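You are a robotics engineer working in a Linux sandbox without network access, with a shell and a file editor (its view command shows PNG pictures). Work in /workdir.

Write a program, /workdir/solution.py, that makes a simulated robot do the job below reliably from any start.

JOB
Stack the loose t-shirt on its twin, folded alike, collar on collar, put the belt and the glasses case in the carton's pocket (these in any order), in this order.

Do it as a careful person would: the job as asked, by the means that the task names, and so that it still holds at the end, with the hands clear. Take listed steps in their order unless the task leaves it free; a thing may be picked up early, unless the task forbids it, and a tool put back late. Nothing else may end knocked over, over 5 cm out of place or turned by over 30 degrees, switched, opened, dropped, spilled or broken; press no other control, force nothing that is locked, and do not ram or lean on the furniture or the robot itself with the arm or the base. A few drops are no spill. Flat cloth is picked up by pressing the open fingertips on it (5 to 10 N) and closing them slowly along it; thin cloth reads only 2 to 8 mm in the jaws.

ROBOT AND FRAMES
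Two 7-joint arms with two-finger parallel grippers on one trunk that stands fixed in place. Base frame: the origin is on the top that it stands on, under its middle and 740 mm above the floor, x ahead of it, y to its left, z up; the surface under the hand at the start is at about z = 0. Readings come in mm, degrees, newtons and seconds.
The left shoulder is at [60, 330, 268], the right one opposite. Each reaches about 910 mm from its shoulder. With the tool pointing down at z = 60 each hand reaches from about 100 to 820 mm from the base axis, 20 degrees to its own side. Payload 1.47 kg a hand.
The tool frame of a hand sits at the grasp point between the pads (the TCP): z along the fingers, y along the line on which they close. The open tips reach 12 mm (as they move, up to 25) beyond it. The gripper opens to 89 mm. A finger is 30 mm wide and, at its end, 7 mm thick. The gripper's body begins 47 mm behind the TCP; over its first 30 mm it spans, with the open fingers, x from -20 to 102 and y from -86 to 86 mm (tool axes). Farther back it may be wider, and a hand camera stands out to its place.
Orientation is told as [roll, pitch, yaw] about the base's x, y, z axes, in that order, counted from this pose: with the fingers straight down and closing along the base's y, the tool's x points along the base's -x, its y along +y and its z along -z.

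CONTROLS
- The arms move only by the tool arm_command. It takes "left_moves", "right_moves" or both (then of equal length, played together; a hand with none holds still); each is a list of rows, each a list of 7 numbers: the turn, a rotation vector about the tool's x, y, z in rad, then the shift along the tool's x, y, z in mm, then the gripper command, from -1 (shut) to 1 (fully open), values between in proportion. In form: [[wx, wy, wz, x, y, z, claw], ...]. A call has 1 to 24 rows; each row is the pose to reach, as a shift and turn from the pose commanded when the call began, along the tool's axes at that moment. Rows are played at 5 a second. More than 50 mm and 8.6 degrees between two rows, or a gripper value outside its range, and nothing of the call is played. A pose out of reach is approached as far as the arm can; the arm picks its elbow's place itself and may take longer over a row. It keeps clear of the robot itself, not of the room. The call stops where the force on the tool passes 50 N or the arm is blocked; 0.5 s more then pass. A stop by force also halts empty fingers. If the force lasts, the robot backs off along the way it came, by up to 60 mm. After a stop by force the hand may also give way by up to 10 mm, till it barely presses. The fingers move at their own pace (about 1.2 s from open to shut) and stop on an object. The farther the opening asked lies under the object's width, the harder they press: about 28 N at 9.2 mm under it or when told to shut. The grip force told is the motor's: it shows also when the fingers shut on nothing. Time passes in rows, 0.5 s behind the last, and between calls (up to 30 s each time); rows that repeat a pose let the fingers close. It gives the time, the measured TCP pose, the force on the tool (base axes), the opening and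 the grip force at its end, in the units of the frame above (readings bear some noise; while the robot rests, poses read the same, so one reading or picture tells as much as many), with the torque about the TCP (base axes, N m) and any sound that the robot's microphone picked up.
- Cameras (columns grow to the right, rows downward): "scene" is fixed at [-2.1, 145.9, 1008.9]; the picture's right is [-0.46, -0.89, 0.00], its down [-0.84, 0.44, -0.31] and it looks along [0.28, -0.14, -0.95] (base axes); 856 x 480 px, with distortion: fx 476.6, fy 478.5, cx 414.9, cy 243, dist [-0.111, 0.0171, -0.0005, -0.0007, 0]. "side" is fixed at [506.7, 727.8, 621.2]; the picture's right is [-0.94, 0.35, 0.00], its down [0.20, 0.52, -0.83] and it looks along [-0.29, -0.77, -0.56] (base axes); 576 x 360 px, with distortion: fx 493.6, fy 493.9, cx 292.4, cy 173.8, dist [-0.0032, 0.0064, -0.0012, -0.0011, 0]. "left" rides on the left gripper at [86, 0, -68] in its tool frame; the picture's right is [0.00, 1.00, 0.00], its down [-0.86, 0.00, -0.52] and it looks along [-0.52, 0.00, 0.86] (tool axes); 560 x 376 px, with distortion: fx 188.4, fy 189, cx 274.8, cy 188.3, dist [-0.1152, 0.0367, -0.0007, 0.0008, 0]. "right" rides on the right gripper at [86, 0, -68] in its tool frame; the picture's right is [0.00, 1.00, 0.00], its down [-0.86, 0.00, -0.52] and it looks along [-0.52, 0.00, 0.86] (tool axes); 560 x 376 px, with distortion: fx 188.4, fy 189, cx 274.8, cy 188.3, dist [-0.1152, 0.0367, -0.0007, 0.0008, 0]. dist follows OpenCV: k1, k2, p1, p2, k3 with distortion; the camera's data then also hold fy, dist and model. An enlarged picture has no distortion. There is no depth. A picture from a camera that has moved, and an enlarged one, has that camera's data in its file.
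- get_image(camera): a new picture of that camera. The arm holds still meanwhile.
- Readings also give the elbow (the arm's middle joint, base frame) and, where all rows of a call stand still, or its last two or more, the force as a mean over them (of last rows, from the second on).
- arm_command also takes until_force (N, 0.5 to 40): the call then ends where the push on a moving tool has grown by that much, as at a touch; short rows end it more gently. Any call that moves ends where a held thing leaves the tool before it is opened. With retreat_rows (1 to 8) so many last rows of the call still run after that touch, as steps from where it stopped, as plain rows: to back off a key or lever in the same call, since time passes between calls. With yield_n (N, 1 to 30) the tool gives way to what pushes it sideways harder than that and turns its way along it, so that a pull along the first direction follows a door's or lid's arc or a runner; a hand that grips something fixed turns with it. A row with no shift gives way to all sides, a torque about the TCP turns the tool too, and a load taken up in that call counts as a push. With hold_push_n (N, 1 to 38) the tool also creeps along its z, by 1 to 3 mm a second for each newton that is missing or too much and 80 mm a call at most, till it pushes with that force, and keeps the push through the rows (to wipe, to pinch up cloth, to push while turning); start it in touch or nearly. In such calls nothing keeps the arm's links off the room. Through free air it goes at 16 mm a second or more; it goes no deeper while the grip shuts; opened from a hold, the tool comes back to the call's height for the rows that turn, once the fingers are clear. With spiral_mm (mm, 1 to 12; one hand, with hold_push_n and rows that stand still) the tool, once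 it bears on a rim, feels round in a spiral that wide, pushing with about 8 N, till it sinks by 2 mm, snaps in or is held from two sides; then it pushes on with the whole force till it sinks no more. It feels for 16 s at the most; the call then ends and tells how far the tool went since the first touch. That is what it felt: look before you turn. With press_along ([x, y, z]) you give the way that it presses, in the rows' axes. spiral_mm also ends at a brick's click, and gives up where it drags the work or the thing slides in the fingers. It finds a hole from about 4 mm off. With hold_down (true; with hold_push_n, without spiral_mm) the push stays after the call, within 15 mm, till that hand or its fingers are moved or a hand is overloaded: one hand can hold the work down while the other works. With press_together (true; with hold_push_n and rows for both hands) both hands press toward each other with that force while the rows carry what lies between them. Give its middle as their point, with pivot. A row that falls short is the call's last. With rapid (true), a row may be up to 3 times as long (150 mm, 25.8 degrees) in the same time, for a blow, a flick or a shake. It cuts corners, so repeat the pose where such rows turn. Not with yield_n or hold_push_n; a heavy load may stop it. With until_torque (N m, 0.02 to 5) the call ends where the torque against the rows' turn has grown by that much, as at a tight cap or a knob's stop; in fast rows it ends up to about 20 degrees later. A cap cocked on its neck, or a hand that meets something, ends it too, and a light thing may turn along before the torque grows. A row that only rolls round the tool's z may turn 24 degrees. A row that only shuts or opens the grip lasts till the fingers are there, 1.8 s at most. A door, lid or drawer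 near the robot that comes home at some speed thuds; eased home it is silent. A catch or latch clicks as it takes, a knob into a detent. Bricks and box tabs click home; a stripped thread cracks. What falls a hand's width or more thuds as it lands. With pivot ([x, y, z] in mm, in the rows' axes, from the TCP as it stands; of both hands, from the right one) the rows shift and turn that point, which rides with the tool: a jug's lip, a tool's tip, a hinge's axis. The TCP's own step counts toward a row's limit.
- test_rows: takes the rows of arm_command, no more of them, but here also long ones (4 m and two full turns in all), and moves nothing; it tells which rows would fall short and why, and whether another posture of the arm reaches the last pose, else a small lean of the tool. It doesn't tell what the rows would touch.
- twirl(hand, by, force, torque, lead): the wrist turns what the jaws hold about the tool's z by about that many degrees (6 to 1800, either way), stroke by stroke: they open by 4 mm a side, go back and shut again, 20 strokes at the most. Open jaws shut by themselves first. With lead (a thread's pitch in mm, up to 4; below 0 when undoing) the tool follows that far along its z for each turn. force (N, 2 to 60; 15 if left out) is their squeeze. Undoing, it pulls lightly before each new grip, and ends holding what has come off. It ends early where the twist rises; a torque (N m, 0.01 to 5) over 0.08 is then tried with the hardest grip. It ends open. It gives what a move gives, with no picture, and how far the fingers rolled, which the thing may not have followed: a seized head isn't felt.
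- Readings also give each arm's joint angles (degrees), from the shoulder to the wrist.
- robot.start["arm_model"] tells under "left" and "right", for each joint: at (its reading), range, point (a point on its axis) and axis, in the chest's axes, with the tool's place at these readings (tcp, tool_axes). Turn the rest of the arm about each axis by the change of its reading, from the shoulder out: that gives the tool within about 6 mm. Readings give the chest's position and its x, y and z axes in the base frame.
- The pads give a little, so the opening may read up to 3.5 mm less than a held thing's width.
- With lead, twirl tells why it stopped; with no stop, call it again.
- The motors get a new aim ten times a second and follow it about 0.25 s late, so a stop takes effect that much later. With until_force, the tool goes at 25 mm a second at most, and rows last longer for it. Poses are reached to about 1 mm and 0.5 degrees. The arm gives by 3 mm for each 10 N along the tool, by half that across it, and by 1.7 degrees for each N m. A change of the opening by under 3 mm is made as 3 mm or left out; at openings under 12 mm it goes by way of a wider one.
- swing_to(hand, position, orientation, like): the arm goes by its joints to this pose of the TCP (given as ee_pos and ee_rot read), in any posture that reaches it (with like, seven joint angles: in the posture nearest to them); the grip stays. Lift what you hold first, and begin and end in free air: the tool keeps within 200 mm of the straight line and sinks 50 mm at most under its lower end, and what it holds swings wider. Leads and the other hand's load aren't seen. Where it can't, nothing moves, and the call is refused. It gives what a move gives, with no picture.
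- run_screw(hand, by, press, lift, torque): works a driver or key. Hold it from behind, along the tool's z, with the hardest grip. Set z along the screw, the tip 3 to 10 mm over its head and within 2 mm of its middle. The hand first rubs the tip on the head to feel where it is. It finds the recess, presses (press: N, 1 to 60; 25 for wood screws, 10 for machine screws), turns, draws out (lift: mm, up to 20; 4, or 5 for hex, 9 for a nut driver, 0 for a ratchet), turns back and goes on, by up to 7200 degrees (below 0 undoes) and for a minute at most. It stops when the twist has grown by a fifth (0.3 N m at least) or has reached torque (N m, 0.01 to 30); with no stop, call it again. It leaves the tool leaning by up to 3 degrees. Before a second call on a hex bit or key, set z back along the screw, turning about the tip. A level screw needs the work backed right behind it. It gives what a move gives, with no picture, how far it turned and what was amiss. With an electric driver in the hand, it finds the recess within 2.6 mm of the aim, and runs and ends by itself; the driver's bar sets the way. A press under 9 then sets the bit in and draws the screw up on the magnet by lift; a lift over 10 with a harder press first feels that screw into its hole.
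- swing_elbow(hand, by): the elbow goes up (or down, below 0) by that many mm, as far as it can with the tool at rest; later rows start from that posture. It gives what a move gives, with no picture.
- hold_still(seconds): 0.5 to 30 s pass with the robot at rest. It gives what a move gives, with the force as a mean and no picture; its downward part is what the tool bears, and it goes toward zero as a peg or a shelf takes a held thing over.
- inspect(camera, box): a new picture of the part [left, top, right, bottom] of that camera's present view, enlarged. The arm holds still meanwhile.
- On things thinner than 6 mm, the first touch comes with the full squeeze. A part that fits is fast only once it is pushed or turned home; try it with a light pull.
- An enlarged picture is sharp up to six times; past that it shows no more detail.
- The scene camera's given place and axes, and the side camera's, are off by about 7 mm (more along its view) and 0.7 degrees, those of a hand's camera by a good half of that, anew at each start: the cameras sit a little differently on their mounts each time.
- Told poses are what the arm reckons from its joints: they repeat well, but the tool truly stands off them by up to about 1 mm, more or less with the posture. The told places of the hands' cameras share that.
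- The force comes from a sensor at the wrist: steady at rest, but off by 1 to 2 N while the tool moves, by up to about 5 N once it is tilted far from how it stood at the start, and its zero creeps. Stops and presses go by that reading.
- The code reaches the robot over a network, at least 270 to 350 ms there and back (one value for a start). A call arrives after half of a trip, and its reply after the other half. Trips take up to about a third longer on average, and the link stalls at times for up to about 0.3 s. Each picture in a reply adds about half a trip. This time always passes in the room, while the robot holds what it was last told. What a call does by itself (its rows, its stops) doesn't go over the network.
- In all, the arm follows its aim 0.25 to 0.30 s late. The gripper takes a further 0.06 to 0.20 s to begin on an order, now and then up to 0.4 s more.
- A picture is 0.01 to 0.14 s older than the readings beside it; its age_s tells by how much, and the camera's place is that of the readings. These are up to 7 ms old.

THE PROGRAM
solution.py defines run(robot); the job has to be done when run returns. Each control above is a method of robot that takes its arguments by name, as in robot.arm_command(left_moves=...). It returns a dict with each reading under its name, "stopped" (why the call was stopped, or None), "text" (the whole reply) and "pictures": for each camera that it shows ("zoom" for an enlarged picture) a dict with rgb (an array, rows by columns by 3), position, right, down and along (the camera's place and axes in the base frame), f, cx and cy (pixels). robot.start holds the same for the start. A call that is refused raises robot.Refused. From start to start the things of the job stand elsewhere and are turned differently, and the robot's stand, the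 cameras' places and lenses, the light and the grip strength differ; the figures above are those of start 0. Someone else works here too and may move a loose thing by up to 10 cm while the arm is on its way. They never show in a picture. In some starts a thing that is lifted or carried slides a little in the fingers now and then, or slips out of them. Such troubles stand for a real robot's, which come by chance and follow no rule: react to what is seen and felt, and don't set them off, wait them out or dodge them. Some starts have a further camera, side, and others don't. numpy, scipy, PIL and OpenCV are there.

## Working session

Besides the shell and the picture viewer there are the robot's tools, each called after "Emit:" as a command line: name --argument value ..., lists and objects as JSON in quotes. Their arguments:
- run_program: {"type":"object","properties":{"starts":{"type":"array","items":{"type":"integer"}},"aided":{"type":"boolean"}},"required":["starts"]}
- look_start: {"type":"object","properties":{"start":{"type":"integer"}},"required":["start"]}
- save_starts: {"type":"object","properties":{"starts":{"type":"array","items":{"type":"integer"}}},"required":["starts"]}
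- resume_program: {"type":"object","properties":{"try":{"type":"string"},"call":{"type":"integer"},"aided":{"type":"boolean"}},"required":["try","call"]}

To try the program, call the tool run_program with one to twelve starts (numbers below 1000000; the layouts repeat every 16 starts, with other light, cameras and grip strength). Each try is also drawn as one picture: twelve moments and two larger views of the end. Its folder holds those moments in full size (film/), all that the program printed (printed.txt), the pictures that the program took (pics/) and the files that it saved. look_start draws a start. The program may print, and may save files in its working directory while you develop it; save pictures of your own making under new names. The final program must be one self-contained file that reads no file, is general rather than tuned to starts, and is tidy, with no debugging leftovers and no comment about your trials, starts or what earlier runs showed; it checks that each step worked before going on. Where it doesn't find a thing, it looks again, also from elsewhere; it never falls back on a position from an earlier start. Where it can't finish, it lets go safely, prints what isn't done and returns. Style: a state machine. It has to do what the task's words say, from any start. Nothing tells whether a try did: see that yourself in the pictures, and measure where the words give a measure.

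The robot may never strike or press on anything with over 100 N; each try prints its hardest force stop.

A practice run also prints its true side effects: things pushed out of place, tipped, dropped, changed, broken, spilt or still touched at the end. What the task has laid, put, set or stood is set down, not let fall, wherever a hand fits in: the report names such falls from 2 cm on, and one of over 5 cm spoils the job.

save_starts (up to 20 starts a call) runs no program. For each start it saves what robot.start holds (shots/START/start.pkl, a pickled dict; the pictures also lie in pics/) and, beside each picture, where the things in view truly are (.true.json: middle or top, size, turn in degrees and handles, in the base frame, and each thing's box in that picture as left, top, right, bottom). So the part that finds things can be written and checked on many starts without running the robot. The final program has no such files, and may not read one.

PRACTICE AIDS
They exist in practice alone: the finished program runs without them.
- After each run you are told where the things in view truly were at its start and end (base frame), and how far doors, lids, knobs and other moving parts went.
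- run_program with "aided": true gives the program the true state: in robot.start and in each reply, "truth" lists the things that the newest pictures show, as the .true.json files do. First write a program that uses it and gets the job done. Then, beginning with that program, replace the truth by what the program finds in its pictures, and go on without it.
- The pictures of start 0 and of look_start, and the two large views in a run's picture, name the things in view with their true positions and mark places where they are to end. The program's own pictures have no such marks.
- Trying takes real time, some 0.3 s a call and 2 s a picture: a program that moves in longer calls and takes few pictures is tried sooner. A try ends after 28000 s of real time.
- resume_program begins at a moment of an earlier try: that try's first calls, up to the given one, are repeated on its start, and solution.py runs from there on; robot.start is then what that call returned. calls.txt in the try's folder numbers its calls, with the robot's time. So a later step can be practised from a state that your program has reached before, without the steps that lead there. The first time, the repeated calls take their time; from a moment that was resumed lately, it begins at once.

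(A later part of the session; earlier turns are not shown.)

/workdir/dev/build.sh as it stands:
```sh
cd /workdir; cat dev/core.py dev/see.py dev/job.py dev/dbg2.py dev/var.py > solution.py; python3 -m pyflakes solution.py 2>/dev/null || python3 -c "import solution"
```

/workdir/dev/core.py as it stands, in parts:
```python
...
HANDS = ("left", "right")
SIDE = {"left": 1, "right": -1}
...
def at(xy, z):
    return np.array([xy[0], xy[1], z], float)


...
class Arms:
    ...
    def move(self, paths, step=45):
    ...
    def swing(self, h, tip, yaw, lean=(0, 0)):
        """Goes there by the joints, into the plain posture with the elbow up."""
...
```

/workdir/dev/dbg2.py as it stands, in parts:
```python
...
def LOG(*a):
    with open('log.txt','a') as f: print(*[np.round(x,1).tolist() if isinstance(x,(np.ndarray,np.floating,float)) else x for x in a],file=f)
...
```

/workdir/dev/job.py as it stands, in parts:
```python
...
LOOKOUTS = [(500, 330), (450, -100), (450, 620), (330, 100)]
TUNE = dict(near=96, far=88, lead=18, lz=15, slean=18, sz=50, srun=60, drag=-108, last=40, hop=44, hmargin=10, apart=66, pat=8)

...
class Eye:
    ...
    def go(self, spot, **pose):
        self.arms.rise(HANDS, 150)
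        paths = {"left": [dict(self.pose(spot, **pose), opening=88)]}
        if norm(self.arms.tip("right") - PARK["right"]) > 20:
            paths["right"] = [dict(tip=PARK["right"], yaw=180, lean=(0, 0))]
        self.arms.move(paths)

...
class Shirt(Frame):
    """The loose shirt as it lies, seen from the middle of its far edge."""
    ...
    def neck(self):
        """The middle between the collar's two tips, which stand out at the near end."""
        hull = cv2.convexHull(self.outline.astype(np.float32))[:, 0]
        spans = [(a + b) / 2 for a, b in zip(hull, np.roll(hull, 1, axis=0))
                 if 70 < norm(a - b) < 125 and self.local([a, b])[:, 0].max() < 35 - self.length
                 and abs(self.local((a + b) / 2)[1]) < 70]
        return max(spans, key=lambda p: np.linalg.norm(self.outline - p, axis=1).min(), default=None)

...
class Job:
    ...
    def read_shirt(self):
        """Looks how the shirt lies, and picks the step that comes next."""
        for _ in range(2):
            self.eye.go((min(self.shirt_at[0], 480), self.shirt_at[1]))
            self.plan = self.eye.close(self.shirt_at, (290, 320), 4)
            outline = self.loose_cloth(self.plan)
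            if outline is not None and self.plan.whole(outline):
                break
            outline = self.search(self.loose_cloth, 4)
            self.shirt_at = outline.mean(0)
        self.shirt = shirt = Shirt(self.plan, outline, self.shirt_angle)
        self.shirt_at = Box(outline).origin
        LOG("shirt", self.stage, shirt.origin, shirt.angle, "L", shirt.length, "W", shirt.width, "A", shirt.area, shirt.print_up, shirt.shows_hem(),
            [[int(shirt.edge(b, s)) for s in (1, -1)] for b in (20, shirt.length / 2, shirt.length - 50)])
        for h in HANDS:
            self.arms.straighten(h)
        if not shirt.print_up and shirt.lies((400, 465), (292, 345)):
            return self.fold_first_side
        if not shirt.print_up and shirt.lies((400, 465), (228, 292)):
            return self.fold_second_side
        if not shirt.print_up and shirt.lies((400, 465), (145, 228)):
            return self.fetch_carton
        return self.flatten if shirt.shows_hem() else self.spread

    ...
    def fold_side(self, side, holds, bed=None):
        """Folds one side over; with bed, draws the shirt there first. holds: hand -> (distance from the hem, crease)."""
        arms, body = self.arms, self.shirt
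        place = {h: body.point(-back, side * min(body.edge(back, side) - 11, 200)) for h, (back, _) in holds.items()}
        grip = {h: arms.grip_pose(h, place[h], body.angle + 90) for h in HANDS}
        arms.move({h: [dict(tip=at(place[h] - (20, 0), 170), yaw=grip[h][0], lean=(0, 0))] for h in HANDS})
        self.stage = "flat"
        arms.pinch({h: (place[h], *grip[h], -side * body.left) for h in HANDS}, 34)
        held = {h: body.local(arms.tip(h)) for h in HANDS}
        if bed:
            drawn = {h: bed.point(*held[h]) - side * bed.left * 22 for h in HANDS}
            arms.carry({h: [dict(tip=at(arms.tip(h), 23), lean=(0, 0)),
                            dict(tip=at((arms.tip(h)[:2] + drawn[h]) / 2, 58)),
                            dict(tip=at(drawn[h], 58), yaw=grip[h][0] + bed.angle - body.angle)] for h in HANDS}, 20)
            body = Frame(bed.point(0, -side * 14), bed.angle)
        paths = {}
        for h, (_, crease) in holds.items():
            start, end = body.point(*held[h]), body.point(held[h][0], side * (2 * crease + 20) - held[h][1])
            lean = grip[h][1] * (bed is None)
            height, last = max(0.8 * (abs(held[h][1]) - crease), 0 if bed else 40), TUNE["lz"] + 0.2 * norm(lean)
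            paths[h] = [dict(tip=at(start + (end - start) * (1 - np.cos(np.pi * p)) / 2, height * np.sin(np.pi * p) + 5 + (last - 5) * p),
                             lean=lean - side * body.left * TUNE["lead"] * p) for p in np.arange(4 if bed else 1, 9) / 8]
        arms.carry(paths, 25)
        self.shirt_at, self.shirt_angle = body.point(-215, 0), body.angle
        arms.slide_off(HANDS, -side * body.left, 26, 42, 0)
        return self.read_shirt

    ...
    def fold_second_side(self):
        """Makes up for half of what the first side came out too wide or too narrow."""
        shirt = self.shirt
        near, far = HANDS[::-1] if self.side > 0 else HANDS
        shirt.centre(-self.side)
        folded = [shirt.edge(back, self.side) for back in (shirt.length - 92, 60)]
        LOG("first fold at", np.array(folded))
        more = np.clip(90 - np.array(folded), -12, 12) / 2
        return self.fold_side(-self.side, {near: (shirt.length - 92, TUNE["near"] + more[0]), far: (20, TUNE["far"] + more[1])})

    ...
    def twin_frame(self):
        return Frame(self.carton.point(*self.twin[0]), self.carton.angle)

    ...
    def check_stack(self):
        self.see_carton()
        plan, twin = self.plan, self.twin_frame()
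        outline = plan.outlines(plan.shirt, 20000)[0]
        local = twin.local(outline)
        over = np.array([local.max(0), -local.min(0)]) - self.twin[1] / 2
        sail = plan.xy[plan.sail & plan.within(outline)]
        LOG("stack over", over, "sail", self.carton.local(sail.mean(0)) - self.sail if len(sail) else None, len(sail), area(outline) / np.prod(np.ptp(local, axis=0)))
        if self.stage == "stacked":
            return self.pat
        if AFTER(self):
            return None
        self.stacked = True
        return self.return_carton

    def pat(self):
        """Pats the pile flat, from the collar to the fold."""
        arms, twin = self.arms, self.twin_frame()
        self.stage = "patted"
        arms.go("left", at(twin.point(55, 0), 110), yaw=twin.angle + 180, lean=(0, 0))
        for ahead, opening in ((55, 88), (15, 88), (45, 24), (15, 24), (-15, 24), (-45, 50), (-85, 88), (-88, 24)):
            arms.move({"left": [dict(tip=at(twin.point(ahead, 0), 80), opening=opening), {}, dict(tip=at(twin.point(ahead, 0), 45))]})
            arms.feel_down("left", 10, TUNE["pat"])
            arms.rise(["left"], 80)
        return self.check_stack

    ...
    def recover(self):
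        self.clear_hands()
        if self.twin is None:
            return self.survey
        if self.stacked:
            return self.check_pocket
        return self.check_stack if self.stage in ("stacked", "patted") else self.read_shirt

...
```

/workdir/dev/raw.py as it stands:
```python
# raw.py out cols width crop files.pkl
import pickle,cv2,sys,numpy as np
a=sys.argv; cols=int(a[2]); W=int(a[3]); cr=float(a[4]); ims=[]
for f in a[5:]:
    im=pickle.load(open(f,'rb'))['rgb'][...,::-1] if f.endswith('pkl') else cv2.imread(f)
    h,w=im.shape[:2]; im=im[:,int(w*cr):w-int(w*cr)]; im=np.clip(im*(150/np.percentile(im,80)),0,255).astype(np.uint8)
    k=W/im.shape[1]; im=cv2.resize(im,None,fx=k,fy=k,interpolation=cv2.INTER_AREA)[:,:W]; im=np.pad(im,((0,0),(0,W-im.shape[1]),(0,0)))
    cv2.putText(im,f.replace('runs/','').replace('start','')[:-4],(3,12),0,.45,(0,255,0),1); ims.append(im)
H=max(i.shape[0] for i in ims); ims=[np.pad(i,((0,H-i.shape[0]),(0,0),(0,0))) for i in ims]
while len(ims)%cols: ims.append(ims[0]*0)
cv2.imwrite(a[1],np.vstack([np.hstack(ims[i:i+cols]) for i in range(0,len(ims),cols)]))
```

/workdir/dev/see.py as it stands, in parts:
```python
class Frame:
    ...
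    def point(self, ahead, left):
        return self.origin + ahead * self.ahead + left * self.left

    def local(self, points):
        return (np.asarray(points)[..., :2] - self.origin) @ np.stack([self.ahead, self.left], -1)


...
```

```bash
cd /workdir; cp dev/job.py dev/job_022.py; python3 - <<'E'
import re
s=open('dev/job.py').read()
s=s.replace("TUNE = dict(near=96, far=88, lead=18, lz=15, slean=18, sz=50, srun=60, drag=-108, last=40,","TUNE = dict(near=93, far=82, lead=16, lz=15, slean=16, sz=50, srun=60, kz=50, drag=-110, last=38,")
s=s.replace("""        arms.move({h: [dict(tip=at(place[h] - (20, 0), 170), yaw=grip[h][0], lean=(0, 0))] for h in HANDS})
        self.stage = "flat"
""","""        for h in HANDS:
            if h == "right":
                arms.swing(h, (min(place[h][0], 450), place[h][1] - 30, 230), grip[h][0])
            arms.go(h, at(place[h] - (20, 0), 170), yaw=grip[h][0], lean=(0, 0))
        self.stage = "flat"
""")
s=s.replace("more = np.clip(90 - np.array(folded), -12, 12) / 2","more = np.clip(np.subtract((93, 86), folded), -12, 12) / 2")
s=s.replace("""        if self.stage == "stacked":
            return self.pat
""","""        neck = Shirt(plan, outline, twin.angle + 180).neck()
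        LOG("tips", None if neck is None else twin.local(neck))
        if self.stage == "stacked":
            return self.stroke
        if self.stage == "stroked":
            return self.stroke_middle
        if self.stage == "middle":
            return self.pat
""")
s=s.replace('''    def pat(self):''','''    def stroke(self):
        """Strokes the shoulders forward, as they may have curled back round the fingers."""
        arms, twin = self.arms, self.twin_frame()
        self.stage = "stroked"

        def over(h, ahead, z, lean=25, aside=0):
            return dict(tip=at(twin.point(ahead, SIDE[h] * (TUNE["apart"] + aside)), z), yaw=twin.angle - 90 * SIDE[h], lean=lean * twin.ahead)

        for h in HANDS:
            arms.swing(h, **over(h, 30, 230, 0, 60))
        z = TUNE["kz"]
        arms.move({h: [dict(over(h, -20, 110), opening=0), {}, {}, over(h, -10, z + 8)] for h in HANDS})
        arms.move({h: [over(h, 10, z), over(h, 115, z), over(h, 135, z + 15)] for h in HANDS}, 15)
        arms.move({h: [over(h, 135, 110), over(h, 30, 230, 0, 60)] for h in HANDS})
        return self.check_stack

    def stroke_middle(self):
        arms, twin = self.arms, self.twin_frame()
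        self.stage = "middle"

        def over(ahead, z, lean=25):
            return dict(tip=at(twin.point(ahead, 0), z), yaw=twin.angle - 90, lean=lean * twin.ahead)

        z = TUNE["kz"] + 2
        arms.move({"left": [dict(over(-20, 110), opening=0), {}, {}, over(-10, z + 12)]})
        arms.move({"left": [over(15, z), over(115, z), over(135, z + 15), over(135, 110)]}, 15)
        return self.check_stack

    def pat(self):''')
s=s.replace("for ahead, opening in ((55, 88), (15, 88), (45, 24), (15, 24), (-15, 24), (-45, 50), (-85, 88), (-88, 24)):",
"for ahead, opening in ((45, 0), (15, 0), (-15, 0), (-45, 0), (-88, 0), (-88, 88)):")
s=s.replace('''        arms.go("left", at(twin.point(55, 0), 110), yaw=twin.angle + 180, lean=(0, 0))''','''        arms.go("left", at(twin.point(45, 0), 110), yaw=twin.angle + 180, lean=(0, 0), opening=0)''')
s=s.replace('''dict(tip=at(twin.point(ahead, 0), 45))]})''','''dict(tip=at(twin.point(ahead, 0), 55))]})''')
s=s.replace('''if self.stage in ("stacked", "patted")''','''if self.stage in ("stacked", "stroked", "middle", "patted")''')
open('dev/job.py','w').write(s)
E
cat > dev/var.py <<'E'
STARTS=[256,257,258,259,260,261,262,263,264,265,266,267]
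def VARIANT(n):
    v=STARTS.index(n) if n in STARTS else 0
    return dict([dict(),dict(srun=95),dict(),dict(slean=30,srun=85)][v%4],kz=[47,52,49][v%3],stop=1)
E
sh dev/build.sh; python3 dev/mock2.py 256; python3 dev/mock2.py 264
```

```text
survey calibrate find_room read_shirt spread read_shirt flatten read_shirt fold_first_side read_shirt fold_second_side read_shirt fetch_carton lift_strip lay_strip check_stack stroke check_stack stroke_middle check_stack pat check_stack 153
room 850.0 -469.0 68.0 -197.0 1 -57.0 bias [-0.2, -0.3, 0.0] [0.5, 41.8] [220.0, 182.9]
111 arm_c t=214 l[460,112,187] F[0,-1,0] o88.0 j[66,-21,-37,122,-13,76,-146] 
112 pic p112_side1 []

survey calibrate find_room read_shirt spread read_shirt flatten read_shirt fold_first_side read_shirt fold_second_side read_shirt fetch_carton read_shirt fetch_carton lift_strip lay_strip check_stack stroke check_stack stroke_middle check_stack pat check_stack 168
room 850.0 -168.0 368.0 97.0 -1 15 bias [0.0, -0.2, 0.4] [-0.5, 41.8] [218.9, 182.9]
123 arm_c t=236 l[460,169,187] F[0,-1,0] o88.0 j[-86,-15,-3,123,-1,72,92] 
124 pic p124_side1 []
/workdir/dev/mock2.py:52: RuntimeWarning: invalid value encountered in cast
  def poly(P,z,col): cv2.fillPoly(im,[(S.project(c,[S.at(p,z) for p in P])*16).astype(np.int32)],col,shift=4)
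/workdir/dev/mock2.py:52: RuntimeWarning: invalid value encountered in cast
  def poly(P,z,col): cv2.fillPoly(im,[(S.project(c,[S.at(p,z) for p in P])*16).astype(np.int32)],col,shift=4)
```

Emit:
run_program --starts '[256,257,258,259,260,261,262,263,264,265,266,267]' --aided true

```text
start 256: the program ran to its end; ended at 313 s after 120 calls; force stops 0; side effects: none; picture: runs/023_start256/film.png
truly, at the start (base frame, mm): yellow t-shirt middle [536.0, -81.0, 30.0], its own corners (two of the hem, then the upper outer ends) [[505.0, -103.0, 7.0], [533.0, -100.0, 1.0], [609.0, -153.0, 1.0], [488.0, 11.0, 1.0]], the middle of its top edge [573.0, -47.0, 1.0], 21% lying open; belt middle [129.0, 42.0, 13.0], turned -114.0 degrees; carton's pocket top [446.0, 108.0, 4.0], turned -88.0 degrees; glasses case middle [225.0, 121.0, 18.0], turned 17.0 degrees; folded yellow t-shirt middle [437.0, 269.0, 14.0], turned -88.0 degrees; returns carton middle [441.0, 227.0, 23.0], turned -88.0 degrees; little bottle middle [456.0, -501.0, 39.0], turned -120.0 degrees; little bottle middle [324.0, -497.0, 39.0], turned -45.0 degrees; scrap tray middle [378.0, 517.0, 20.0], turned -90.0 degrees; soap middle [390.0, -525.0, 28.0], turned -82.0 degrees
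truly, at the end (base frame, mm): yellow t-shirt middle [448.0, 265.0, 36.0], its own corners (two of the hem, then the upper outer ends) [[533.0, 287.0, 33.0], [534.0, 234.0, 34.0], [484.0, 248.0, 30.0], [485.0, 321.0, 36.0]], the middle of its top edge [557.0, 265.0, 12.0], 28% lying open; belt middle [129.0, 42.0, 13.0], turned -114.0 degrees; carton's pocket top [446.0, 108.0, 4.0], turned -88.0 degrees; glasses case middle [225.0, 121.0, 18.0], turned 17.0 degrees; returns carton middle [441.0, 227.0, 23.0], turned -88.0 degrees; folded yellow t-shirt middle [438.0, 269.0, 14.0], turned -88.0 degrees; little bottle middle [324.0, -497.0, 39.0], turned -45.0 degrees; little bottle middle [456.0, -501.0, 39.0], turned -120.0 degrees; soap middle [390.0, -525.0, 28.0], turned -82.0 degrees; nail brush middle [324.0, -565.0, 35.0], turned -96.0 degrees; little bottle middle [456.0, -565.0, 39.0], turned -95.0 degrees; soap middle [390.0, -605.0, 28.0], turned -96.0 degrees; little bottle middle [456.0, -629.0, 39.0], turned -70.0 degrees; gift box middle [338.0, -565.0, 17.0], turned 0.0 degrees; scrap tray middle [378.0, 517.0, 20.0], turned -90.0 degrees
stroke: a move ended early (out of reach)

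start 257: the program ran to its end; ended at 312 s after 125 calls; force stops 0; side effects: ret carton was pushed out of place; picture: runs/023_start257/film.png
truly, at the start (base frame, mm): yellow t-shirt middle [431.0, 84.0, 30.0], its own corners (two of the hem, then the upper outer ends) [[404.0, 58.0, 8.0], [431.0, 65.0, 1.0], [514.0, 22.0, 1.0], [372.0, 169.0, 1.0]], the middle of its top edge [463.0, 123.0, 1.0], 22% lying open; belt middle [192.0, 356.0, 13.0], turned -164.0 degrees; carton's pocket top [463.0, 307.0, 4.0], turned -92.0 degrees; glasses case middle [210.0, 522.0, 18.0], turned 22.0 degrees; thumb nut middle [311.0, 985.0, 70.0], turned -90.0 degrees; scrap tray middle [378.0, 717.0, 20.0], turned -90.0 degrees; guide bar middle [311.0, 985.0, 54.0], turned -90.0 degrees; blue roller middle [398.0, 854.0, 40.0], turned -90.0 degrees; blue roller middle [398.0, 906.0, 40.0], turned -90.0 degrees
truly, at the end (base frame, mm): yellow t-shirt middle [478.0, 309.0, 36.0], its own corners (two of the hem, then the upper outer ends) [[563.0, 325.0, 35.0], [559.0, 285.0, 38.0], [524.0, 274.0, 35.0], [509.0, 357.0, 34.0]], the middle of its top edge [588.0, 317.0, 16.0], 27% lying open; belt middle [192.0, 356.0, 13.0], turned -164.0 degrees; carton's pocket top [463.0, 154.0, 4.0], turned -91.0 degrees; glasses case middle [210.0, 522.0, 18.0], turned 22.0 degrees; returns carton middle [466.0, 272.0, 23.0], turned -91.0 degrees; folded yellow t-shirt middle [465.0, 316.0, 14.0], turned -92.0 degrees; little bottle middle [456.0, -429.0, 39.0], turned -70.0 degrees; soap middle [390.0, -405.0, 28.0], turned -96.0 degrees; nail brush middle [324.0, -365.0, 35.0], turned -96.0 degrees; little bottle middle [456.0, -365.0, 39.0], turned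 -95.0 degrees; soap middle [390.0, -325.0, 28.0], turned -82.0 degrees; little bottle middle [324.0, -297.0, 39.0], turned -45.0 degrees; little bottle middle [456.0, -301.0, 39.0], turned -120.0 degrees; gift box middle [338.0, -365.0, 17.0], turned 0.0 degrees; pink towel middle [338.0, -646.0, 4.0], its own corners [[188.0, -502.0, 3.0], [196.0, -780.0, 7.0], [487.0, -793.0, 3.0], [487.0, -497.0, 3.0]], 97% lying open

start 258: the program ran to its end; ended at 310 s after 121 calls; force stops 0; side effects: none; picture: runs/023_start258/film.png
truly, at the start (base frame, mm): yellow t-shirt middle [463.0, -113.0, 30.0], its own corners (two of the hem, then the upper outer ends) [[428.0, -128.0, 7.0], [455.0, -131.0, 1.0], [516.0, -202.0, 1.0], [440.0, -12.0, 1.0]], the middle of its top edge [507.0, -90.0, 1.0], 21% lying open; belt middle [243.0, 125.0, 13.0], turned -174.0 degrees; carton's pocket top [433.0, 116.0, 4.0], turned -90.0 degrees; glasses case middle [176.0, 239.0, 18.0], turned 157.0 degrees; folded yellow t-shirt middle [431.0, 277.0, 14.0], turned -91.0 degrees; returns carton middle [433.0, 235.0, 23.0], turned -90.0 degrees; scrap tray middle [378.0, 517.0, 20.0], turned -90.0 degrees
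truly, at the end (base frame, mm): yellow t-shirt middle [446.0, 279.0, 37.0], its own corners (two of the hem, then the upper outer ends) [[515.0, 288.0, 31.0], [520.0, 247.0, 37.0], [481.0, 261.0, 36.0], [485.0, 317.0, 36.0]], the middle of its top edge [550.0, 276.0, 6.0], 26% lying open; belt middle [243.0, 125.0, 13.0], turned -174.0 degrees; carton's pocket top [433.0, 116.0, 4.0], turned -90.0 degrees; glasses case middle [176.0, 239.0, 18.0], turned 157.0 degrees; returns carton middle [433.0, 235.0, 23.0], turned -90.0 degrees; folded yellow t-shirt middle [432.0, 277.0, 14.0], turned -91.0 degrees; little bottle middle [324.0, -497.0, 39.0], turned -45.0 degrees; little bottle middle [456.0, -501.0, 39.0], turned -120.0 degrees; soap middle [390.0, -525.0, 28.0], turned -82.0 degrees; nail brush middle [324.0, -565.0, 35.0], turned -96.0 degrees; little bottle middle [456.0, -565.0, 39.0], turned -95.0 degrees; soap middle [390.0, -605.0, 28.0], turned -96.0 degrees; little bottle middle [456.0, -629.0, 39.0], turned -70.0 degrees; gift box middle [338.0, -565.0, 17.0], turned 0.0 degrees; scrap tray middle [378.0, 517.0, 20.0], turned -90.0 degrees
stroke: a move ended early (out of reach)

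start 259: the program ran to its end; ended at 289 s after 115 calls; force stops 0; side effects: none; picture: runs/023_start259/film.png
truly, at the start (base frame, mm): yellow t-shirt middle [456.0, -105.0, 30.0], its own corners (two of the hem, then the upper outer ends) [[419.0, -113.0, 7.0], [446.0, -121.0, 1.0], [495.0, -200.0, 1.0], [448.0, -1.0, 1.0]], the middle of its top edge [503.0, -88.0, 1.0], 21% lying open; belt middle [217.0, 68.0, 13.0], turned 11.0 degrees; carton's pocket top [457.0, 116.0, 4.0], turned -91.0 degrees; glasses case middle [80.0, 150.0, 18.0], turned -31.0 degrees; folded yellow t-shirt middle [458.0, 277.0, 14.0], turned -92.0 degrees; returns carton middle [460.0, 235.0, 23.0], turned -91.0 degrees; scrap tray middle [328.0, 517.0, 20.0], turned -90.0 degrees
truly, at the end (base frame, mm): yellow t-shirt middle [459.0, 275.0, 36.0], its own corners (two of the hem, then the upper outer ends) [[553.0, 302.0, 37.0], [551.0, 241.0, 36.0], [493.0, 259.0, 30.0], [516.0, 330.0, 34.0]], the middle of its top edge [569.0, 272.0, 26.0], 28% lying open; belt middle [217.0, 68.0, 13.0], turned 11.0 degrees; carton's pocket top [457.0, 116.0, 4.0], turned -91.0 degrees; glasses case middle [80.0, 150.0, 18.0], turned -31.0 degrees; returns carton middle [460.0, 235.0, 23.0], turned -91.0 degrees; folded yellow t-shirt middle [459.0, 277.0, 14.0], turned -92.0 degrees; little bottle middle [406.0, -501.0, 39.0], turned -120.0 degrees; soap middle [340.0, -525.0, 28.0], turned -82.0 degrees; little bottle middle [406.0, -565.0, 39.0], turned -95.0 degrees; little bottle middle [274.0, -497.0, 39.0], turned -45.0 degrees; nail brush middle [274.0, -565.0, 35.0], turned -96.0 degrees; soap middle [340.0, -605.0, 28.0], turned -96.0 degrees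; little bottle middle [406.0, -629.0, 39.0], turned -70.0 degrees; gift box middle [288.0, -565.0, 17.0], turned 0.0 degrees

start 260: the program ran to its end; ended at 289 s after 113 calls; force stops 0; side effects: none; picture: runs/023_start260/film.png
truly, at the start (base frame, mm): yellow t-shirt middle [518.0, -102.0, 30.0], its own corners (two of the hem, then the upper outer ends) [[482.0, -115.0, 8.0], [510.0, -120.0, 1.0], [567.0, -193.0, 1.0], [500.0, 0.0, 1.0]], the middle of its top edge [563.0, -81.0, 2.0], 21% lying open; belt middle [139.0, 177.0, 13.0], turned -34.0 degrees; carton's pocket top [453.0, 116.0, 4.0], turned -92.0 degrees; glasses case middle [231.0, 173.0, 18.0], turned 179.0 degrees; returns carton middle [457.0, 235.0, 23.0], turned -92.0 degrees; folded yellow t-shirt middle [456.0, 278.0, 14.0], turned -92.0 degrees
truly, at the end (base frame, mm): yellow t-shirt middle [469.0, 276.0, 37.0], its own corners (two of the hem, then the upper outer ends) [[554.0, 295.0, 38.0], [547.0, 244.0, 34.0], [484.0, 249.0, 42.0], [512.0, 332.0, 36.0]], the middle of its top edge [578.0, 273.0, 7.0], 27% lying open; belt middle [139.0, 177.0, 13.0], turned -34.0 degrees; carton's pocket top [453.0, 116.0, 4.0], turned -92.0 degrees; glasses case middle [231.0, 173.0, 18.0], turned 179.0 degrees; returns carton middle [457.0, 235.0, 23.0], turned -92.0 degrees; folded yellow t-shirt middle [457.0, 278.0, 14.0], turned -92.0 degrees; little bottle middle [324.0, -497.0, 39.0], turned -45.0 degrees; little bottle middle [456.0, -501.0, 39.0], turned -120.0 degrees; soap middle [390.0, -525.0, 28.0], turned -82.0 degrees; nail brush middle [324.0, -565.0, 35.0], turned -96.0 degrees; little bottle middle [456.0, -565.0, 39.0], turned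 -95.0 degrees; soap middle [390.0, -605.0, 28.0], turned -96.0 degrees; little bottle middle [456.0, -629.0, 39.0], turned -70.0 degrees; gift box middle [338.0, -565.0, 17.0], turned 0.0 degrees; scrap tray middle [378.0, 517.0, 20.0], turned -90.0 degrees

start 261: the program ran to its end; ended at 288 s after 113 calls; force stops 0; side effects: none; picture: runs/023_start261/film.png
truly, at the start (base frame, mm): yellow t-shirt middle [488.0, -113.0, 30.0], its own corners (two of the hem, then the upper outer ends) [[454.0, -129.0, 7.0], [481.0, -131.0, 1.0], [545.0, -199.0, 1.0], [461.0, -13.0, 1.0]], the middle of its top edge [531.0, -88.0, 1.0], 21% lying open; belt middle [227.0, 73.0, 13.0], turned -96.0 degrees; carton's pocket top [431.0, 110.0, 4.0], turned -92.0 degrees; glasses case middle [173.0, 235.0, 18.0], turned 42.0 degrees; returns carton middle [436.0, 229.0, 23.0], turned -92.0 degrees; folded yellow t-shirt middle [435.0, 272.0, 14.0], turned -93.0 degrees
truly, at the end (base frame, mm): yellow t-shirt middle [460.0, 269.0, 37.0], its own corners (two of the hem, then the upper outer ends) [[537.0, 293.0, 29.0], [520.0, 228.0, 34.0], [484.0, 236.0, 38.0], [499.0, 327.0, 35.0]], the middle of its top edge [565.0, 272.0, 6.0], 26% lying open; belt middle [227.0, 73.0, 13.0], turned -96.0 degrees; carton's pocket top [432.0, 109.0, 4.0], turned -93.0 degrees; glasses case middle [173.0, 235.0, 18.0], turned 42.0 degrees; returns carton middle [438.0, 228.0, 23.0], turned -93.0 degrees; folded yellow t-shirt middle [439.0, 271.0, 14.0], turned -93.0 degrees; little bottle middle [324.0, -497.0, 39.0], turned -45.0 degrees; little bottle middle [456.0, -501.0, 39.0], turned -120.0 degrees; soap middle [390.0, -525.0, 28.0], turned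 -82.0 degrees; nail brush middle [324.0, -565.0, 35.0], turned -96.0 degrees; little bottle middle [456.0, -565.0, 39.0], turned -95.0 degrees; soap middle [390.0, -605.0, 28.0], turned -96.0 degrees; little bottle middle [456.0, -629.0, 39.0], turned -70.0 degrees; gift box middle [338.0, -565.0, 17.0], turned 0.0 degrees; scrap tray middle [378.0, 517.0, 20.0], turned -90.0 degrees

start 262: the program ran to its end; ended at 294 s after 113 calls; force stops 1, the hardest at 50 N; side effects: none; picture: runs/023_start262/film.png
truly, at the start (base frame, mm): yellow t-shirt middle [490.0, -109.0, 30.0], its own corners (two of the hem, then the upper outer ends) [[452.0, -110.0, 8.0], [476.0, -123.0, 1.0], [510.0, -210.0, 1.0], [502.0, -6.0, 1.0]], the middle of its top edge [539.0, -101.0, 1.0], 21% lying open; belt middle [187.0, 109.0, 13.0], turned -90.0 degrees; carton's pocket top [436.0, 104.0, 4.0], turned -89.0 degrees; glasses case middle [186.0, 244.0, 18.0], turned -31.0 degrees; folded yellow t-shirt middle [431.0, 266.0, 14.0], turned -90.0 degrees; returns carton middle [434.0, 223.0, 23.0], turned -89.0 degrees; scrap tray middle [378.0, 517.0, 20.0], turned -90.0 degrees
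truly, at the end (base frame, mm): yellow t-shirt middle [521.0, 273.0, 45.0], its own corners (two of the hem, then the upper outer ends) [[545.0, 382.0, 6.0], [549.0, 216.0, 35.0], [513.0, 310.0, 35.0], [523.0, 314.0, 35.0]], the middle of its top edge [558.0, 264.0, 6.0], 20% lying open; belt middle [187.0, 109.0, 13.0], turned -90.0 degrees; carton's pocket top [437.0, 104.0, 4.0], turned -89.0 degrees; glasses case middle [186.0, 244.0, 18.0], turned -31.0 degrees; returns carton middle [434.0, 223.0, 23.0], turned -89.0 degrees; folded yellow t-shirt middle [430.0, 266.0, 14.0], turned -89.0 degrees; little bottle middle [324.0, -497.0, 39.0], turned -45.0 degrees; little bottle middle [456.0, -501.0, 39.0], turned -120.0 degrees; soap middle [390.0, -525.0, 28.0], turned -82.0 degrees; nail brush middle [324.0, -565.0, 35.0], turned -96.0 degrees; little bottle middle [456.0, -565.0, 39.0], turned -95.0 degrees; soap middle [390.0, -605.0, 28.0], turned -96.0 degrees; little bottle middle [456.0, -629.0, 39.0], turned -70.0 degrees; gift box middle [338.0, -565.0, 17.0], turned 0.0 degrees

start 263: the program ran to its end; ended at 280 s after 113 calls; force stops 0; side effects: none; picture: runs/023_start263/film.png
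truly, at the start (base frame, mm): yellow t-shirt middle [506.0, -123.0, 30.0], its own corners (two of the hem, then the upper outer ends) [[470.0, -133.0, 8.0], [496.0, -139.0, 1.0], [550.0, -216.0, 1.0], [494.0, -19.0, 1.0]], the middle of its top edge [552.0, -104.0, 1.0], 22% lying open; belt middle [176.0, 89.0, 13.0], turned 110.0 degrees; carton's pocket top [507.0, 114.0, 4.0], turned -86.0 degrees; glasses case middle [225.0, 294.0, 18.0], turned 164.0 degrees; folded yellow t-shirt middle [494.0, 275.0, 14.0], turned -87.0 degrees; returns carton middle [500.0, 233.0, 23.0], turned -86.0 degrees; scrap tray middle [378.0, 517.0, 20.0], turned -90.0 degrees
truly, at the end (base frame, mm): yellow t-shirt middle [591.0, 277.0, 44.0], its own corners (two of the hem, then the upper outer ends) [[616.0, 297.0, 34.0], [613.0, 228.0, 33.0], [587.0, 266.0, 29.0], [604.0, 351.0, 32.0]], the middle of its top edge [646.0, 288.0, 47.0], 18% lying open; belt middle [176.0, 89.0, 13.0], turned 110.0 degrees; carton's pocket top [519.0, 116.0, 4.0], turned -87.0 degrees; glasses case middle [225.0, 294.0, 18.0], turned 164.0 degrees; returns carton middle [513.0, 235.0, 23.0], turned -87.0 degrees; folded yellow t-shirt middle [508.0, 277.0, 14.0], turned -88.0 degrees; little bottle middle [324.0, -497.0, 39.0], turned -45.0 degrees; little bottle middle [456.0, -501.0, 39.0], turned -120.0 degrees; soap middle [390.0, -525.0, 28.0], turned -82.0 degrees; nail brush middle [324.0, -565.0, 35.0], turned -96.0 degrees; little bottle middle [456.0, -565.0, 39.0], turned -95.0 degrees; soap middle [390.0, -605.0, 28.0], turned -96.0 degrees; little bottle middle [456.0, -629.0, 39.0], turned -70.0 degrees; gift box middle [338.0, -565.0, 17.0], turned 0.0 degrees

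start 264: the program ran to its end; ended at 323 s after 132 calls; force stops 0; side effects: ret carton was pushed out of place; picture: runs/023_start264/film.png
truly, at the start (base frame, mm): yellow t-shirt middle [521.0, 205.0, 30.0], its own corners (two of the hem, then the upper outer ends) [[494.0, 179.0, 8.0], [521.0, 186.0, 1.0], [604.0, 144.0, 1.0], [461.0, 290.0, 1.0]], the middle of its top edge [553.0, 244.0, 1.0], 21% lying open; belt middle [141.0, 600.0, 13.0], turned 0.0 degrees; carton's pocket top [424.0, 409.0, 4.0], turned -91.0 degrees; glasses case middle [180.0, 440.0, 18.0], turned -99.0 degrees; little bottle middle [324.0, -197.0, 39.0], turned -45.0 degrees; little bottle middle [456.0, -201.0, 39.0], turned -120.0 degrees; soap middle [390.0, -225.0, 28.0], turned -82.0 degrees; nail brush middle [324.0, -265.0, 35.0], turned -96.0 degrees; little bottle middle [456.0, -265.0, 39.0], turned -95.0 degrees; gift box middle [338.0, -265.0, 17.0], turned 0.0 degrees; soap middle [390.0, -305.0, 28.0], turned -96.0 degrees
truly, at the end (base frame, mm): yellow t-shirt middle [428.0, 351.0, 36.0], its own corners (two of the hem, then the upper outer ends) [[526.0, 359.0, 33.0], [512.0, 332.0, 35.0], [449.0, 302.0, 38.0], [469.0, 378.0, 40.0]], the middle of its top edge [538.0, 354.0, 27.0], 27% lying open; belt middle [141.0, 600.0, 13.0], turned 0.0 degrees; carton's pocket top [424.0, 188.0, 4.0], turned -91.0 degrees; glasses case middle [180.0, 440.0, 18.0], turned -99.0 degrees; returns carton middle [426.0, 307.0, 23.0], turned -91.0 degrees; folded yellow t-shirt middle [424.0, 350.0, 14.0], turned -91.0 degrees; little bottle middle [456.0, -329.0, 39.0], turned -70.0 degrees; pink towel middle [338.0, -546.0, 4.0], its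 own corners [[188.0, -402.0, 3.0], [196.0, -680.0, 7.0], [487.0, -693.0, 3.0], [487.0, -397.0, 3.0]], 97% lying open; soap middle [390.0, -305.0, 28.0], turned -96.0 degrees; nail brush middle [324.0, -265.0, 35.0], turned -96.0 degrees; little bottle middle [456.0, -265.0, 39.0], turned -95.0 degrees; soap middle [390.0, -225.0, 28.0], turned -82.0 degrees; gift box middle [338.0, -265.0, 17.0], turned 0.0 degrees; little bottle middle [324.0, -197.0, 39.0], turned -45.0 degrees; little bottle middle [456.0, -201.0, 39.0], turned -120.0 degrees
stroke: a move ended early (stopped in row 1 (left hand): the arm was blocked (arm near the other arm); the commanded pose is now the measured one)

start 265: the program ran to its end; ended at 297 s after 120 calls; force stops 0; side effects: none; picture: runs/023_start265/film.png
truly, at the start (base frame, mm): yellow t-shirt middle [456.0, -116.0, 30.0], its own corners (two of the hem, then the upper outer ends) [[428.0, -141.0, 7.0], [455.0, -135.0, 1.0], [536.0, -180.0, 1.0], [399.0, -29.0, 1.0]], the middle of its top edge [489.0, -79.0, 1.0], 21% lying open; belt middle [193.0, 66.0, 13.0], turned -146.0 degrees; carton's pocket top [433.0, 116.0, 4.0], turned -90.0 degrees; glasses case middle [60.0, 162.0, 18.0], turned -151.0 degrees; returns carton middle [433.0, 235.0, 23.0], turned -90.0 degrees; folded yellow t-shirt middle [431.0, 277.0, 14.0], turned -91.0 degrees; scrap tray middle [378.0, 517.0, 20.0], turned -90.0 degrees
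truly, at the end (base frame, mm): yellow t-shirt middle [454.0, 279.0, 36.0], its own corners (two of the hem, then the upper outer ends) [[553.0, 321.0, 30.0], [550.0, 243.0, 33.0], [468.0, 248.0, 37.0], [482.0, 276.0, 31.0]], the middle of its top edge [561.0, 279.0, 24.0], 29% lying open; belt middle [193.0, 66.0, 13.0], turned -146.0 degrees; carton's pocket top [435.0, 115.0, 4.0], turned -90.0 degrees; glasses case middle [60.0, 162.0, 18.0], turned -151.0 degrees; returns carton middle [436.0, 234.0, 23.0], turned -90.0 degrees; folded yellow t-shirt middle [435.0, 277.0, 14.0], turned -91.0 degrees; little bottle middle [324.0, -497.0, 39.0], turned -45.0 degrees; little bottle middle [456.0, -501.0, 39.0], turned -120.0 degrees; soap middle [390.0, -525.0, 28.0], turned -82.0 degrees; nail brush middle [324.0, -565.0, 35.0], turned -96.0 degrees; little bottle middle [456.0, -565.0, 39.0], turned -95.0 degrees; soap middle [390.0, -605.0, 28.0], turned -96.0 degrees; little bottle middle [456.0, -629.0, 39.0], turned -70.0 degrees; gift box middle [338.0, -565.0, 17.0], turned 0.0 degrees; scrap tray middle [378.0, 517.0, 20.0], turned -90.0 degrees
stroke: a move ended early (out of reach)

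start 266: the program ran to its end; ended at 280 s after 113 calls; force stops 0; side effects: none; picture: runs/023_start266/film.png
truly, at the start (base frame, mm): yellow t-shirt middle [489.0, -102.0, 30.0], its own corners (two of the hem, then the upper outer ends) [[460.0, -126.0, 8.0], [487.0, -121.0, 1.0], [567.0, -170.0, 1.0], [436.0, -13.0, 1.0]], the middle of its top edge [524.0, -66.0, 1.0], 21% lying open; belt middle [158.0, 17.0, 13.0], turned 46.0 degrees; carton's pocket top [412.0, 118.0, 4.0], turned -89.0 degrees; glasses case middle [89.0, 174.0, 18.0], turned 16.0 degrees; folded yellow t-shirt middle [407.0, 280.0, 14.0], turned -90.0 degrees; returns carton middle [410.0, 237.0, 23.0], turned -89.0 degrees; scrap tray middle [378.0, 517.0, 20.0], turned -90.0 degrees; little bottle middle [456.0, -501.0, 39.0], turned -120.0 degrees; little bottle middle [324.0, -497.0, 39.0], turned -45.0 degrees
truly, at the end (base frame, mm): yellow t-shirt middle [405.0, 279.0, 37.0], its own corners (two of the hem, then the upper outer ends) [[487.0, 292.0, 36.0], [507.0, 243.0, 37.0], [438.0, 209.0, 37.0], [443.0, 330.0, 34.0]], the middle of its top edge [516.0, 284.0, 26.0], 28% lying open; belt middle [158.0, 17.0, 13.0], turned 46.0 degrees; carton's pocket top [412.0, 118.0, 4.0], turned -89.0 degrees; glasses case middle [89.0, 174.0, 18.0], turned 16.0 degrees; returns carton middle [410.0, 237.0, 23.0], turned -89.0 degrees; folded yellow t-shirt middle [408.0, 280.0, 14.0], turned -89.0 degrees; little bottle middle [324.0, -497.0, 39.0], turned -45.0 degrees; little bottle middle [456.0, -501.0, 39.0], turned -120.0 degrees; soap middle [390.0, -525.0, 28.0], turned -82.0 degrees; nail brush middle [324.0, -565.0, 35.0], turned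 -96.0 degrees; little bottle middle [456.0, -565.0, 39.0], turned -95.0 degrees; soap middle [390.0, -605.0, 28.0], turned -96.0 degrees; little bottle middle [456.0, -629.0, 39.0], turned -70.0 degrees; gift box middle [338.0, -565.0, 17.0], turned 0.0 degrees; scrap tray middle [378.0, 517.0, 20.0], turned -90.0 degrees

start 267: the program ran to its end; ended at 303 s after 125 calls; force stops 0; side effects: ret carton was pushed out of place; picture: runs/023_start267/film.png
truly, at the start (base frame, mm): yellow t-shirt middle [429.0, 187.0, 30.0], its own corners (two of the hem, then the upper outer ends) [[392.0, 180.0, 7.0], [418.0, 172.0, 1.0], [465.0, 91.0, 1.0], [425.0, 291.0, 1.0]], the middle of its top edge [476.0, 203.0, 1.0], 21% lying open; belt middle [177.0, 378.0, 13.0], turned -170.0 degrees; carton's pocket top [420.0, 417.0, 4.0], turned -89.0 degrees; glasses case middle [78.0, 536.0, 18.0], turned -162.0 degrees; little bottle middle [324.0, -197.0, 39.0], turned -45.0 degrees; little bottle middle [456.0, -201.0, 39.0], turned -120.0 degrees; soap middle [390.0, -225.0, 28.0], turned -82.0 degrees
truly, at the end (base frame, mm): yellow t-shirt middle [435.0, 350.0, 37.0], its own corners (two of the hem, then the upper outer ends) [[489.0, 357.0, 35.0], [493.0, 327.0, 37.0], [470.0, 287.0, 27.0], [489.0, 374.0, 37.0]], the middle of its top edge [554.0, 351.0, 6.0], 27% lying open; belt middle [177.0, 378.0, 13.0], turned -170.0 degrees; carton's pocket top [428.0, 193.0, 4.0], turned -89.0 degrees; glasses case middle [78.0, 536.0, 18.0], turned -162.0 degrees; returns carton middle [425.0, 312.0, 23.0], turned -89.0 degrees; folded yellow t-shirt middle [422.0, 355.0, 14.0], turned -89.0 degrees; pink towel middle [339.0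, -546.0, 4.0], its own corners [[188.0, -402.0, 3.0], [196.0, -680.0, 7.0], [487.0, -693.0, 3.0], [487.0, -397.0, 3.0]], 97% lying open; little bottle middle [456.0, -329.0, 39.0], turned -70.0 degrees; soap middle [390.0, -305.0, 28.0], turned -96.0 degrees; nail brush middle [324.0, -265.0, 35.0], turned -96.0 degrees; little bottle middle [456.0, -265.0, 39.0], turned -95.0 degrees; soap middle [390.0, -225.0, 28.0], turned -82.0 degrees; gift box middle [338.0, -265.0, 17.0], turned 0.0 degrees; little bottle middle [324.0, -197.0, 39.0], turned -45.0 degrees; little bottle middle [456.0, -201.0, 39.0], turned -120.0 degrees
```

```bash
cd /workdir; cat > dev/seq.py <<'E'
# seq.py RUN out starts... : all check_stack pictures + side view per start, one row each (two starts a row)
import sys,glob,subprocess
run,out=sys.argv[1:3]; L=[]
for s in sys.argv[3:]:
    f=sorted(glob.glob(f'runs/{run}_start{s}/p*_check_stack.pkl'))[:4]; f+=[f[-1]]*(4-len(f)); L+=f
subprocess.run(['python3','dev/raw.py',out,'8','240','0.22']+L)
E
python3 dev/seq.py 023 v/a.png 256 257 258 259 260 261 262 263 264 265 266 267; for s in 256 257 258 259 260 261 262 263 264 265 266 267; do echo $s $(grep -E "^stack over|^tips|TROUBLE" runs/023_start$s/log.txt | cut -c1-70 | sed 's/stack over//;s/, /,/g;s/\.[0-9]//g') $(grep -o "check_stack .*,[0-9]*\]$" runs/023_start$s/log.txt | grep -o "[0-9]*\]$"); done
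```

```text
256 [[2,-0],[-5,9]] sail [26,3] 915 0 tips None TROUBLE a move ended early (out of reach) [[13,4],[-5,9]] sail [22,2] 919 0 tips [123,0] [[15,-1],[-5,9]] sail [38,0] 901 0 tips [124,-7] [[15,-4],[-6,8]] sail [34,-2] 845 0 tips [124,-10] 79] 61] 57] 55]
257 [[30,-6],[-6,2]] sail [31,0] 854 0 tips [137,11] [[32,-7],[-7,2]] sail [32,0] 861 0 tips [138,10] [[33,-7],[-6,2]] sail [33,0] 892 0 tips [139,6] [[32,-7],[-7,4]] sail [33,-1] 856 0 tips [137,9] 70] 62] 61] 58]
258 [[2,-1],[-5,-3]] sail [9,7] 915 0 tips None TROUBLE a move ended early (out of reach) [[6,-1],[-5,-1]] sail [7,8] 887 0 tips [115,3] [[25,4],[-6,-0]] sail [68,7] 830 0 tips [133,-9] [[24,-4],[-7,0]] sail [59,3] 778 0 tips [133,-7] 73] 60] 81] 68]
259 [[14,1],[-6,11]] sail [14,0] 905 0 tips [122,-1] [[14,2],[-6,10]] sail [15,0] 923 0 tips [123,-1] [[13,2],[-5,11]] sail [15,0] 918 0 tips [123,-2] [[14,2],[-5,7]] sail [13,-1] 806 0 tips [123,-2] 59] 56] 56] 53]
260 [[26,-3],[-6,4]] sail [27,-0] 855 0 tips [133,1] [[26,-1],[-6,4]] sail [28,-0] 860 0 tips [134,3] [[21,-0],[-4,3]] sail [49,-5] 832 0 tips [129,-2] [[22,-2],[-6,3]] sail [44,-7] 806 0 tips None 63] 62] 63] 57]
261 [[31,2],[-6,2]] sail [32,4] 833 0 tips None [[33,0],[-6,3]] sail [39,4] 871 0 tips [131,23] [[30,1],[-6,5]] sail [78,4] 788 0 tips [137,7] [[30,1],[-6,4]] sail [62,2] 874 0 tips [137,1] 65] 64] 69] 60]
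262 [[28,23],[-5,27]] sail [27,-3] 842 0 tips [130,6] [[33,24],[-5,20]] sail [119,13] 114 0 tips None [[58,23],[-5,27]] sail [0,-0] 749 0 tips None [[56,23],[-5,27]] sail [-0,-0] 735 0 tips [149,-48] 59] 89] 106] 103]
263 [[42,1],[-6,20]] sail [77,9] 707 0 tips None [[38,1],[-6,26]] sail [-6,-0] 376 0 tips [147,8] [[42,1],[-5,28]] sail [-0,-0] 703 0 tips [146,-9] [[40,1],[-4,27]] sail [-0,-0] 709 0 tips [144,-8] 78] 90] 98] 100]
264 [[-6,7],[-7,-7]] sail [7,20] 757 0 tips [104,2] TROUBLE a move ended early (stopped in row 1 (left hand): the arm was [[-5,5],[-5,-7]] sail [7,20] 764 0 tips [104,1] [[12,4],[-6,-2]] sail [12,20] 816 0 tips [122,11] [[13,3],[-8,-2]] sail [12,18] 826 0 tips [122,8] 70] 70] 58] 57]
265 [[31,9],[-6,3]] sail [25,4] 893 0 tips [136,9] TROUBLE a move ended early (out of reach) [[27,10],[-5,3]] sail [23,4] 863 0 tips [132,7] [[29,18],[-6,4]] sail [38,4] 889 0 tips [138,5] [[29,10],[-6,4]] sail [34,2] 814 0 tips [138,1] 62] 60] 56] 54]
266 [[-5,6],[-4,4]] sail [5,11] 850 0 tips [103,-1] [[10,6],[-4,3]] sail [8,10] 895 0 tips [119,2] [[11,6],[-6,3]] sail [13,9] 907 0 tips [119,1] [[12,6],[-2,4]] sail [11,7] 861 0 tips [120,0] 81] 69] 70] 62]
267 [[26,-6],[-7,3]] sail [17,5] 803 0 tips [118,-31] [[26,-5],[-6,1]] sail [25,4] 860 0 tips [134,-9] [[24,0],[-6,5]] sail [75,2] 862 0 tips [133,-11] [[25,-5],[-7,7]] sail [51,0] 917 0 tips [133,-9] 75] 68] 79] 58]
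```

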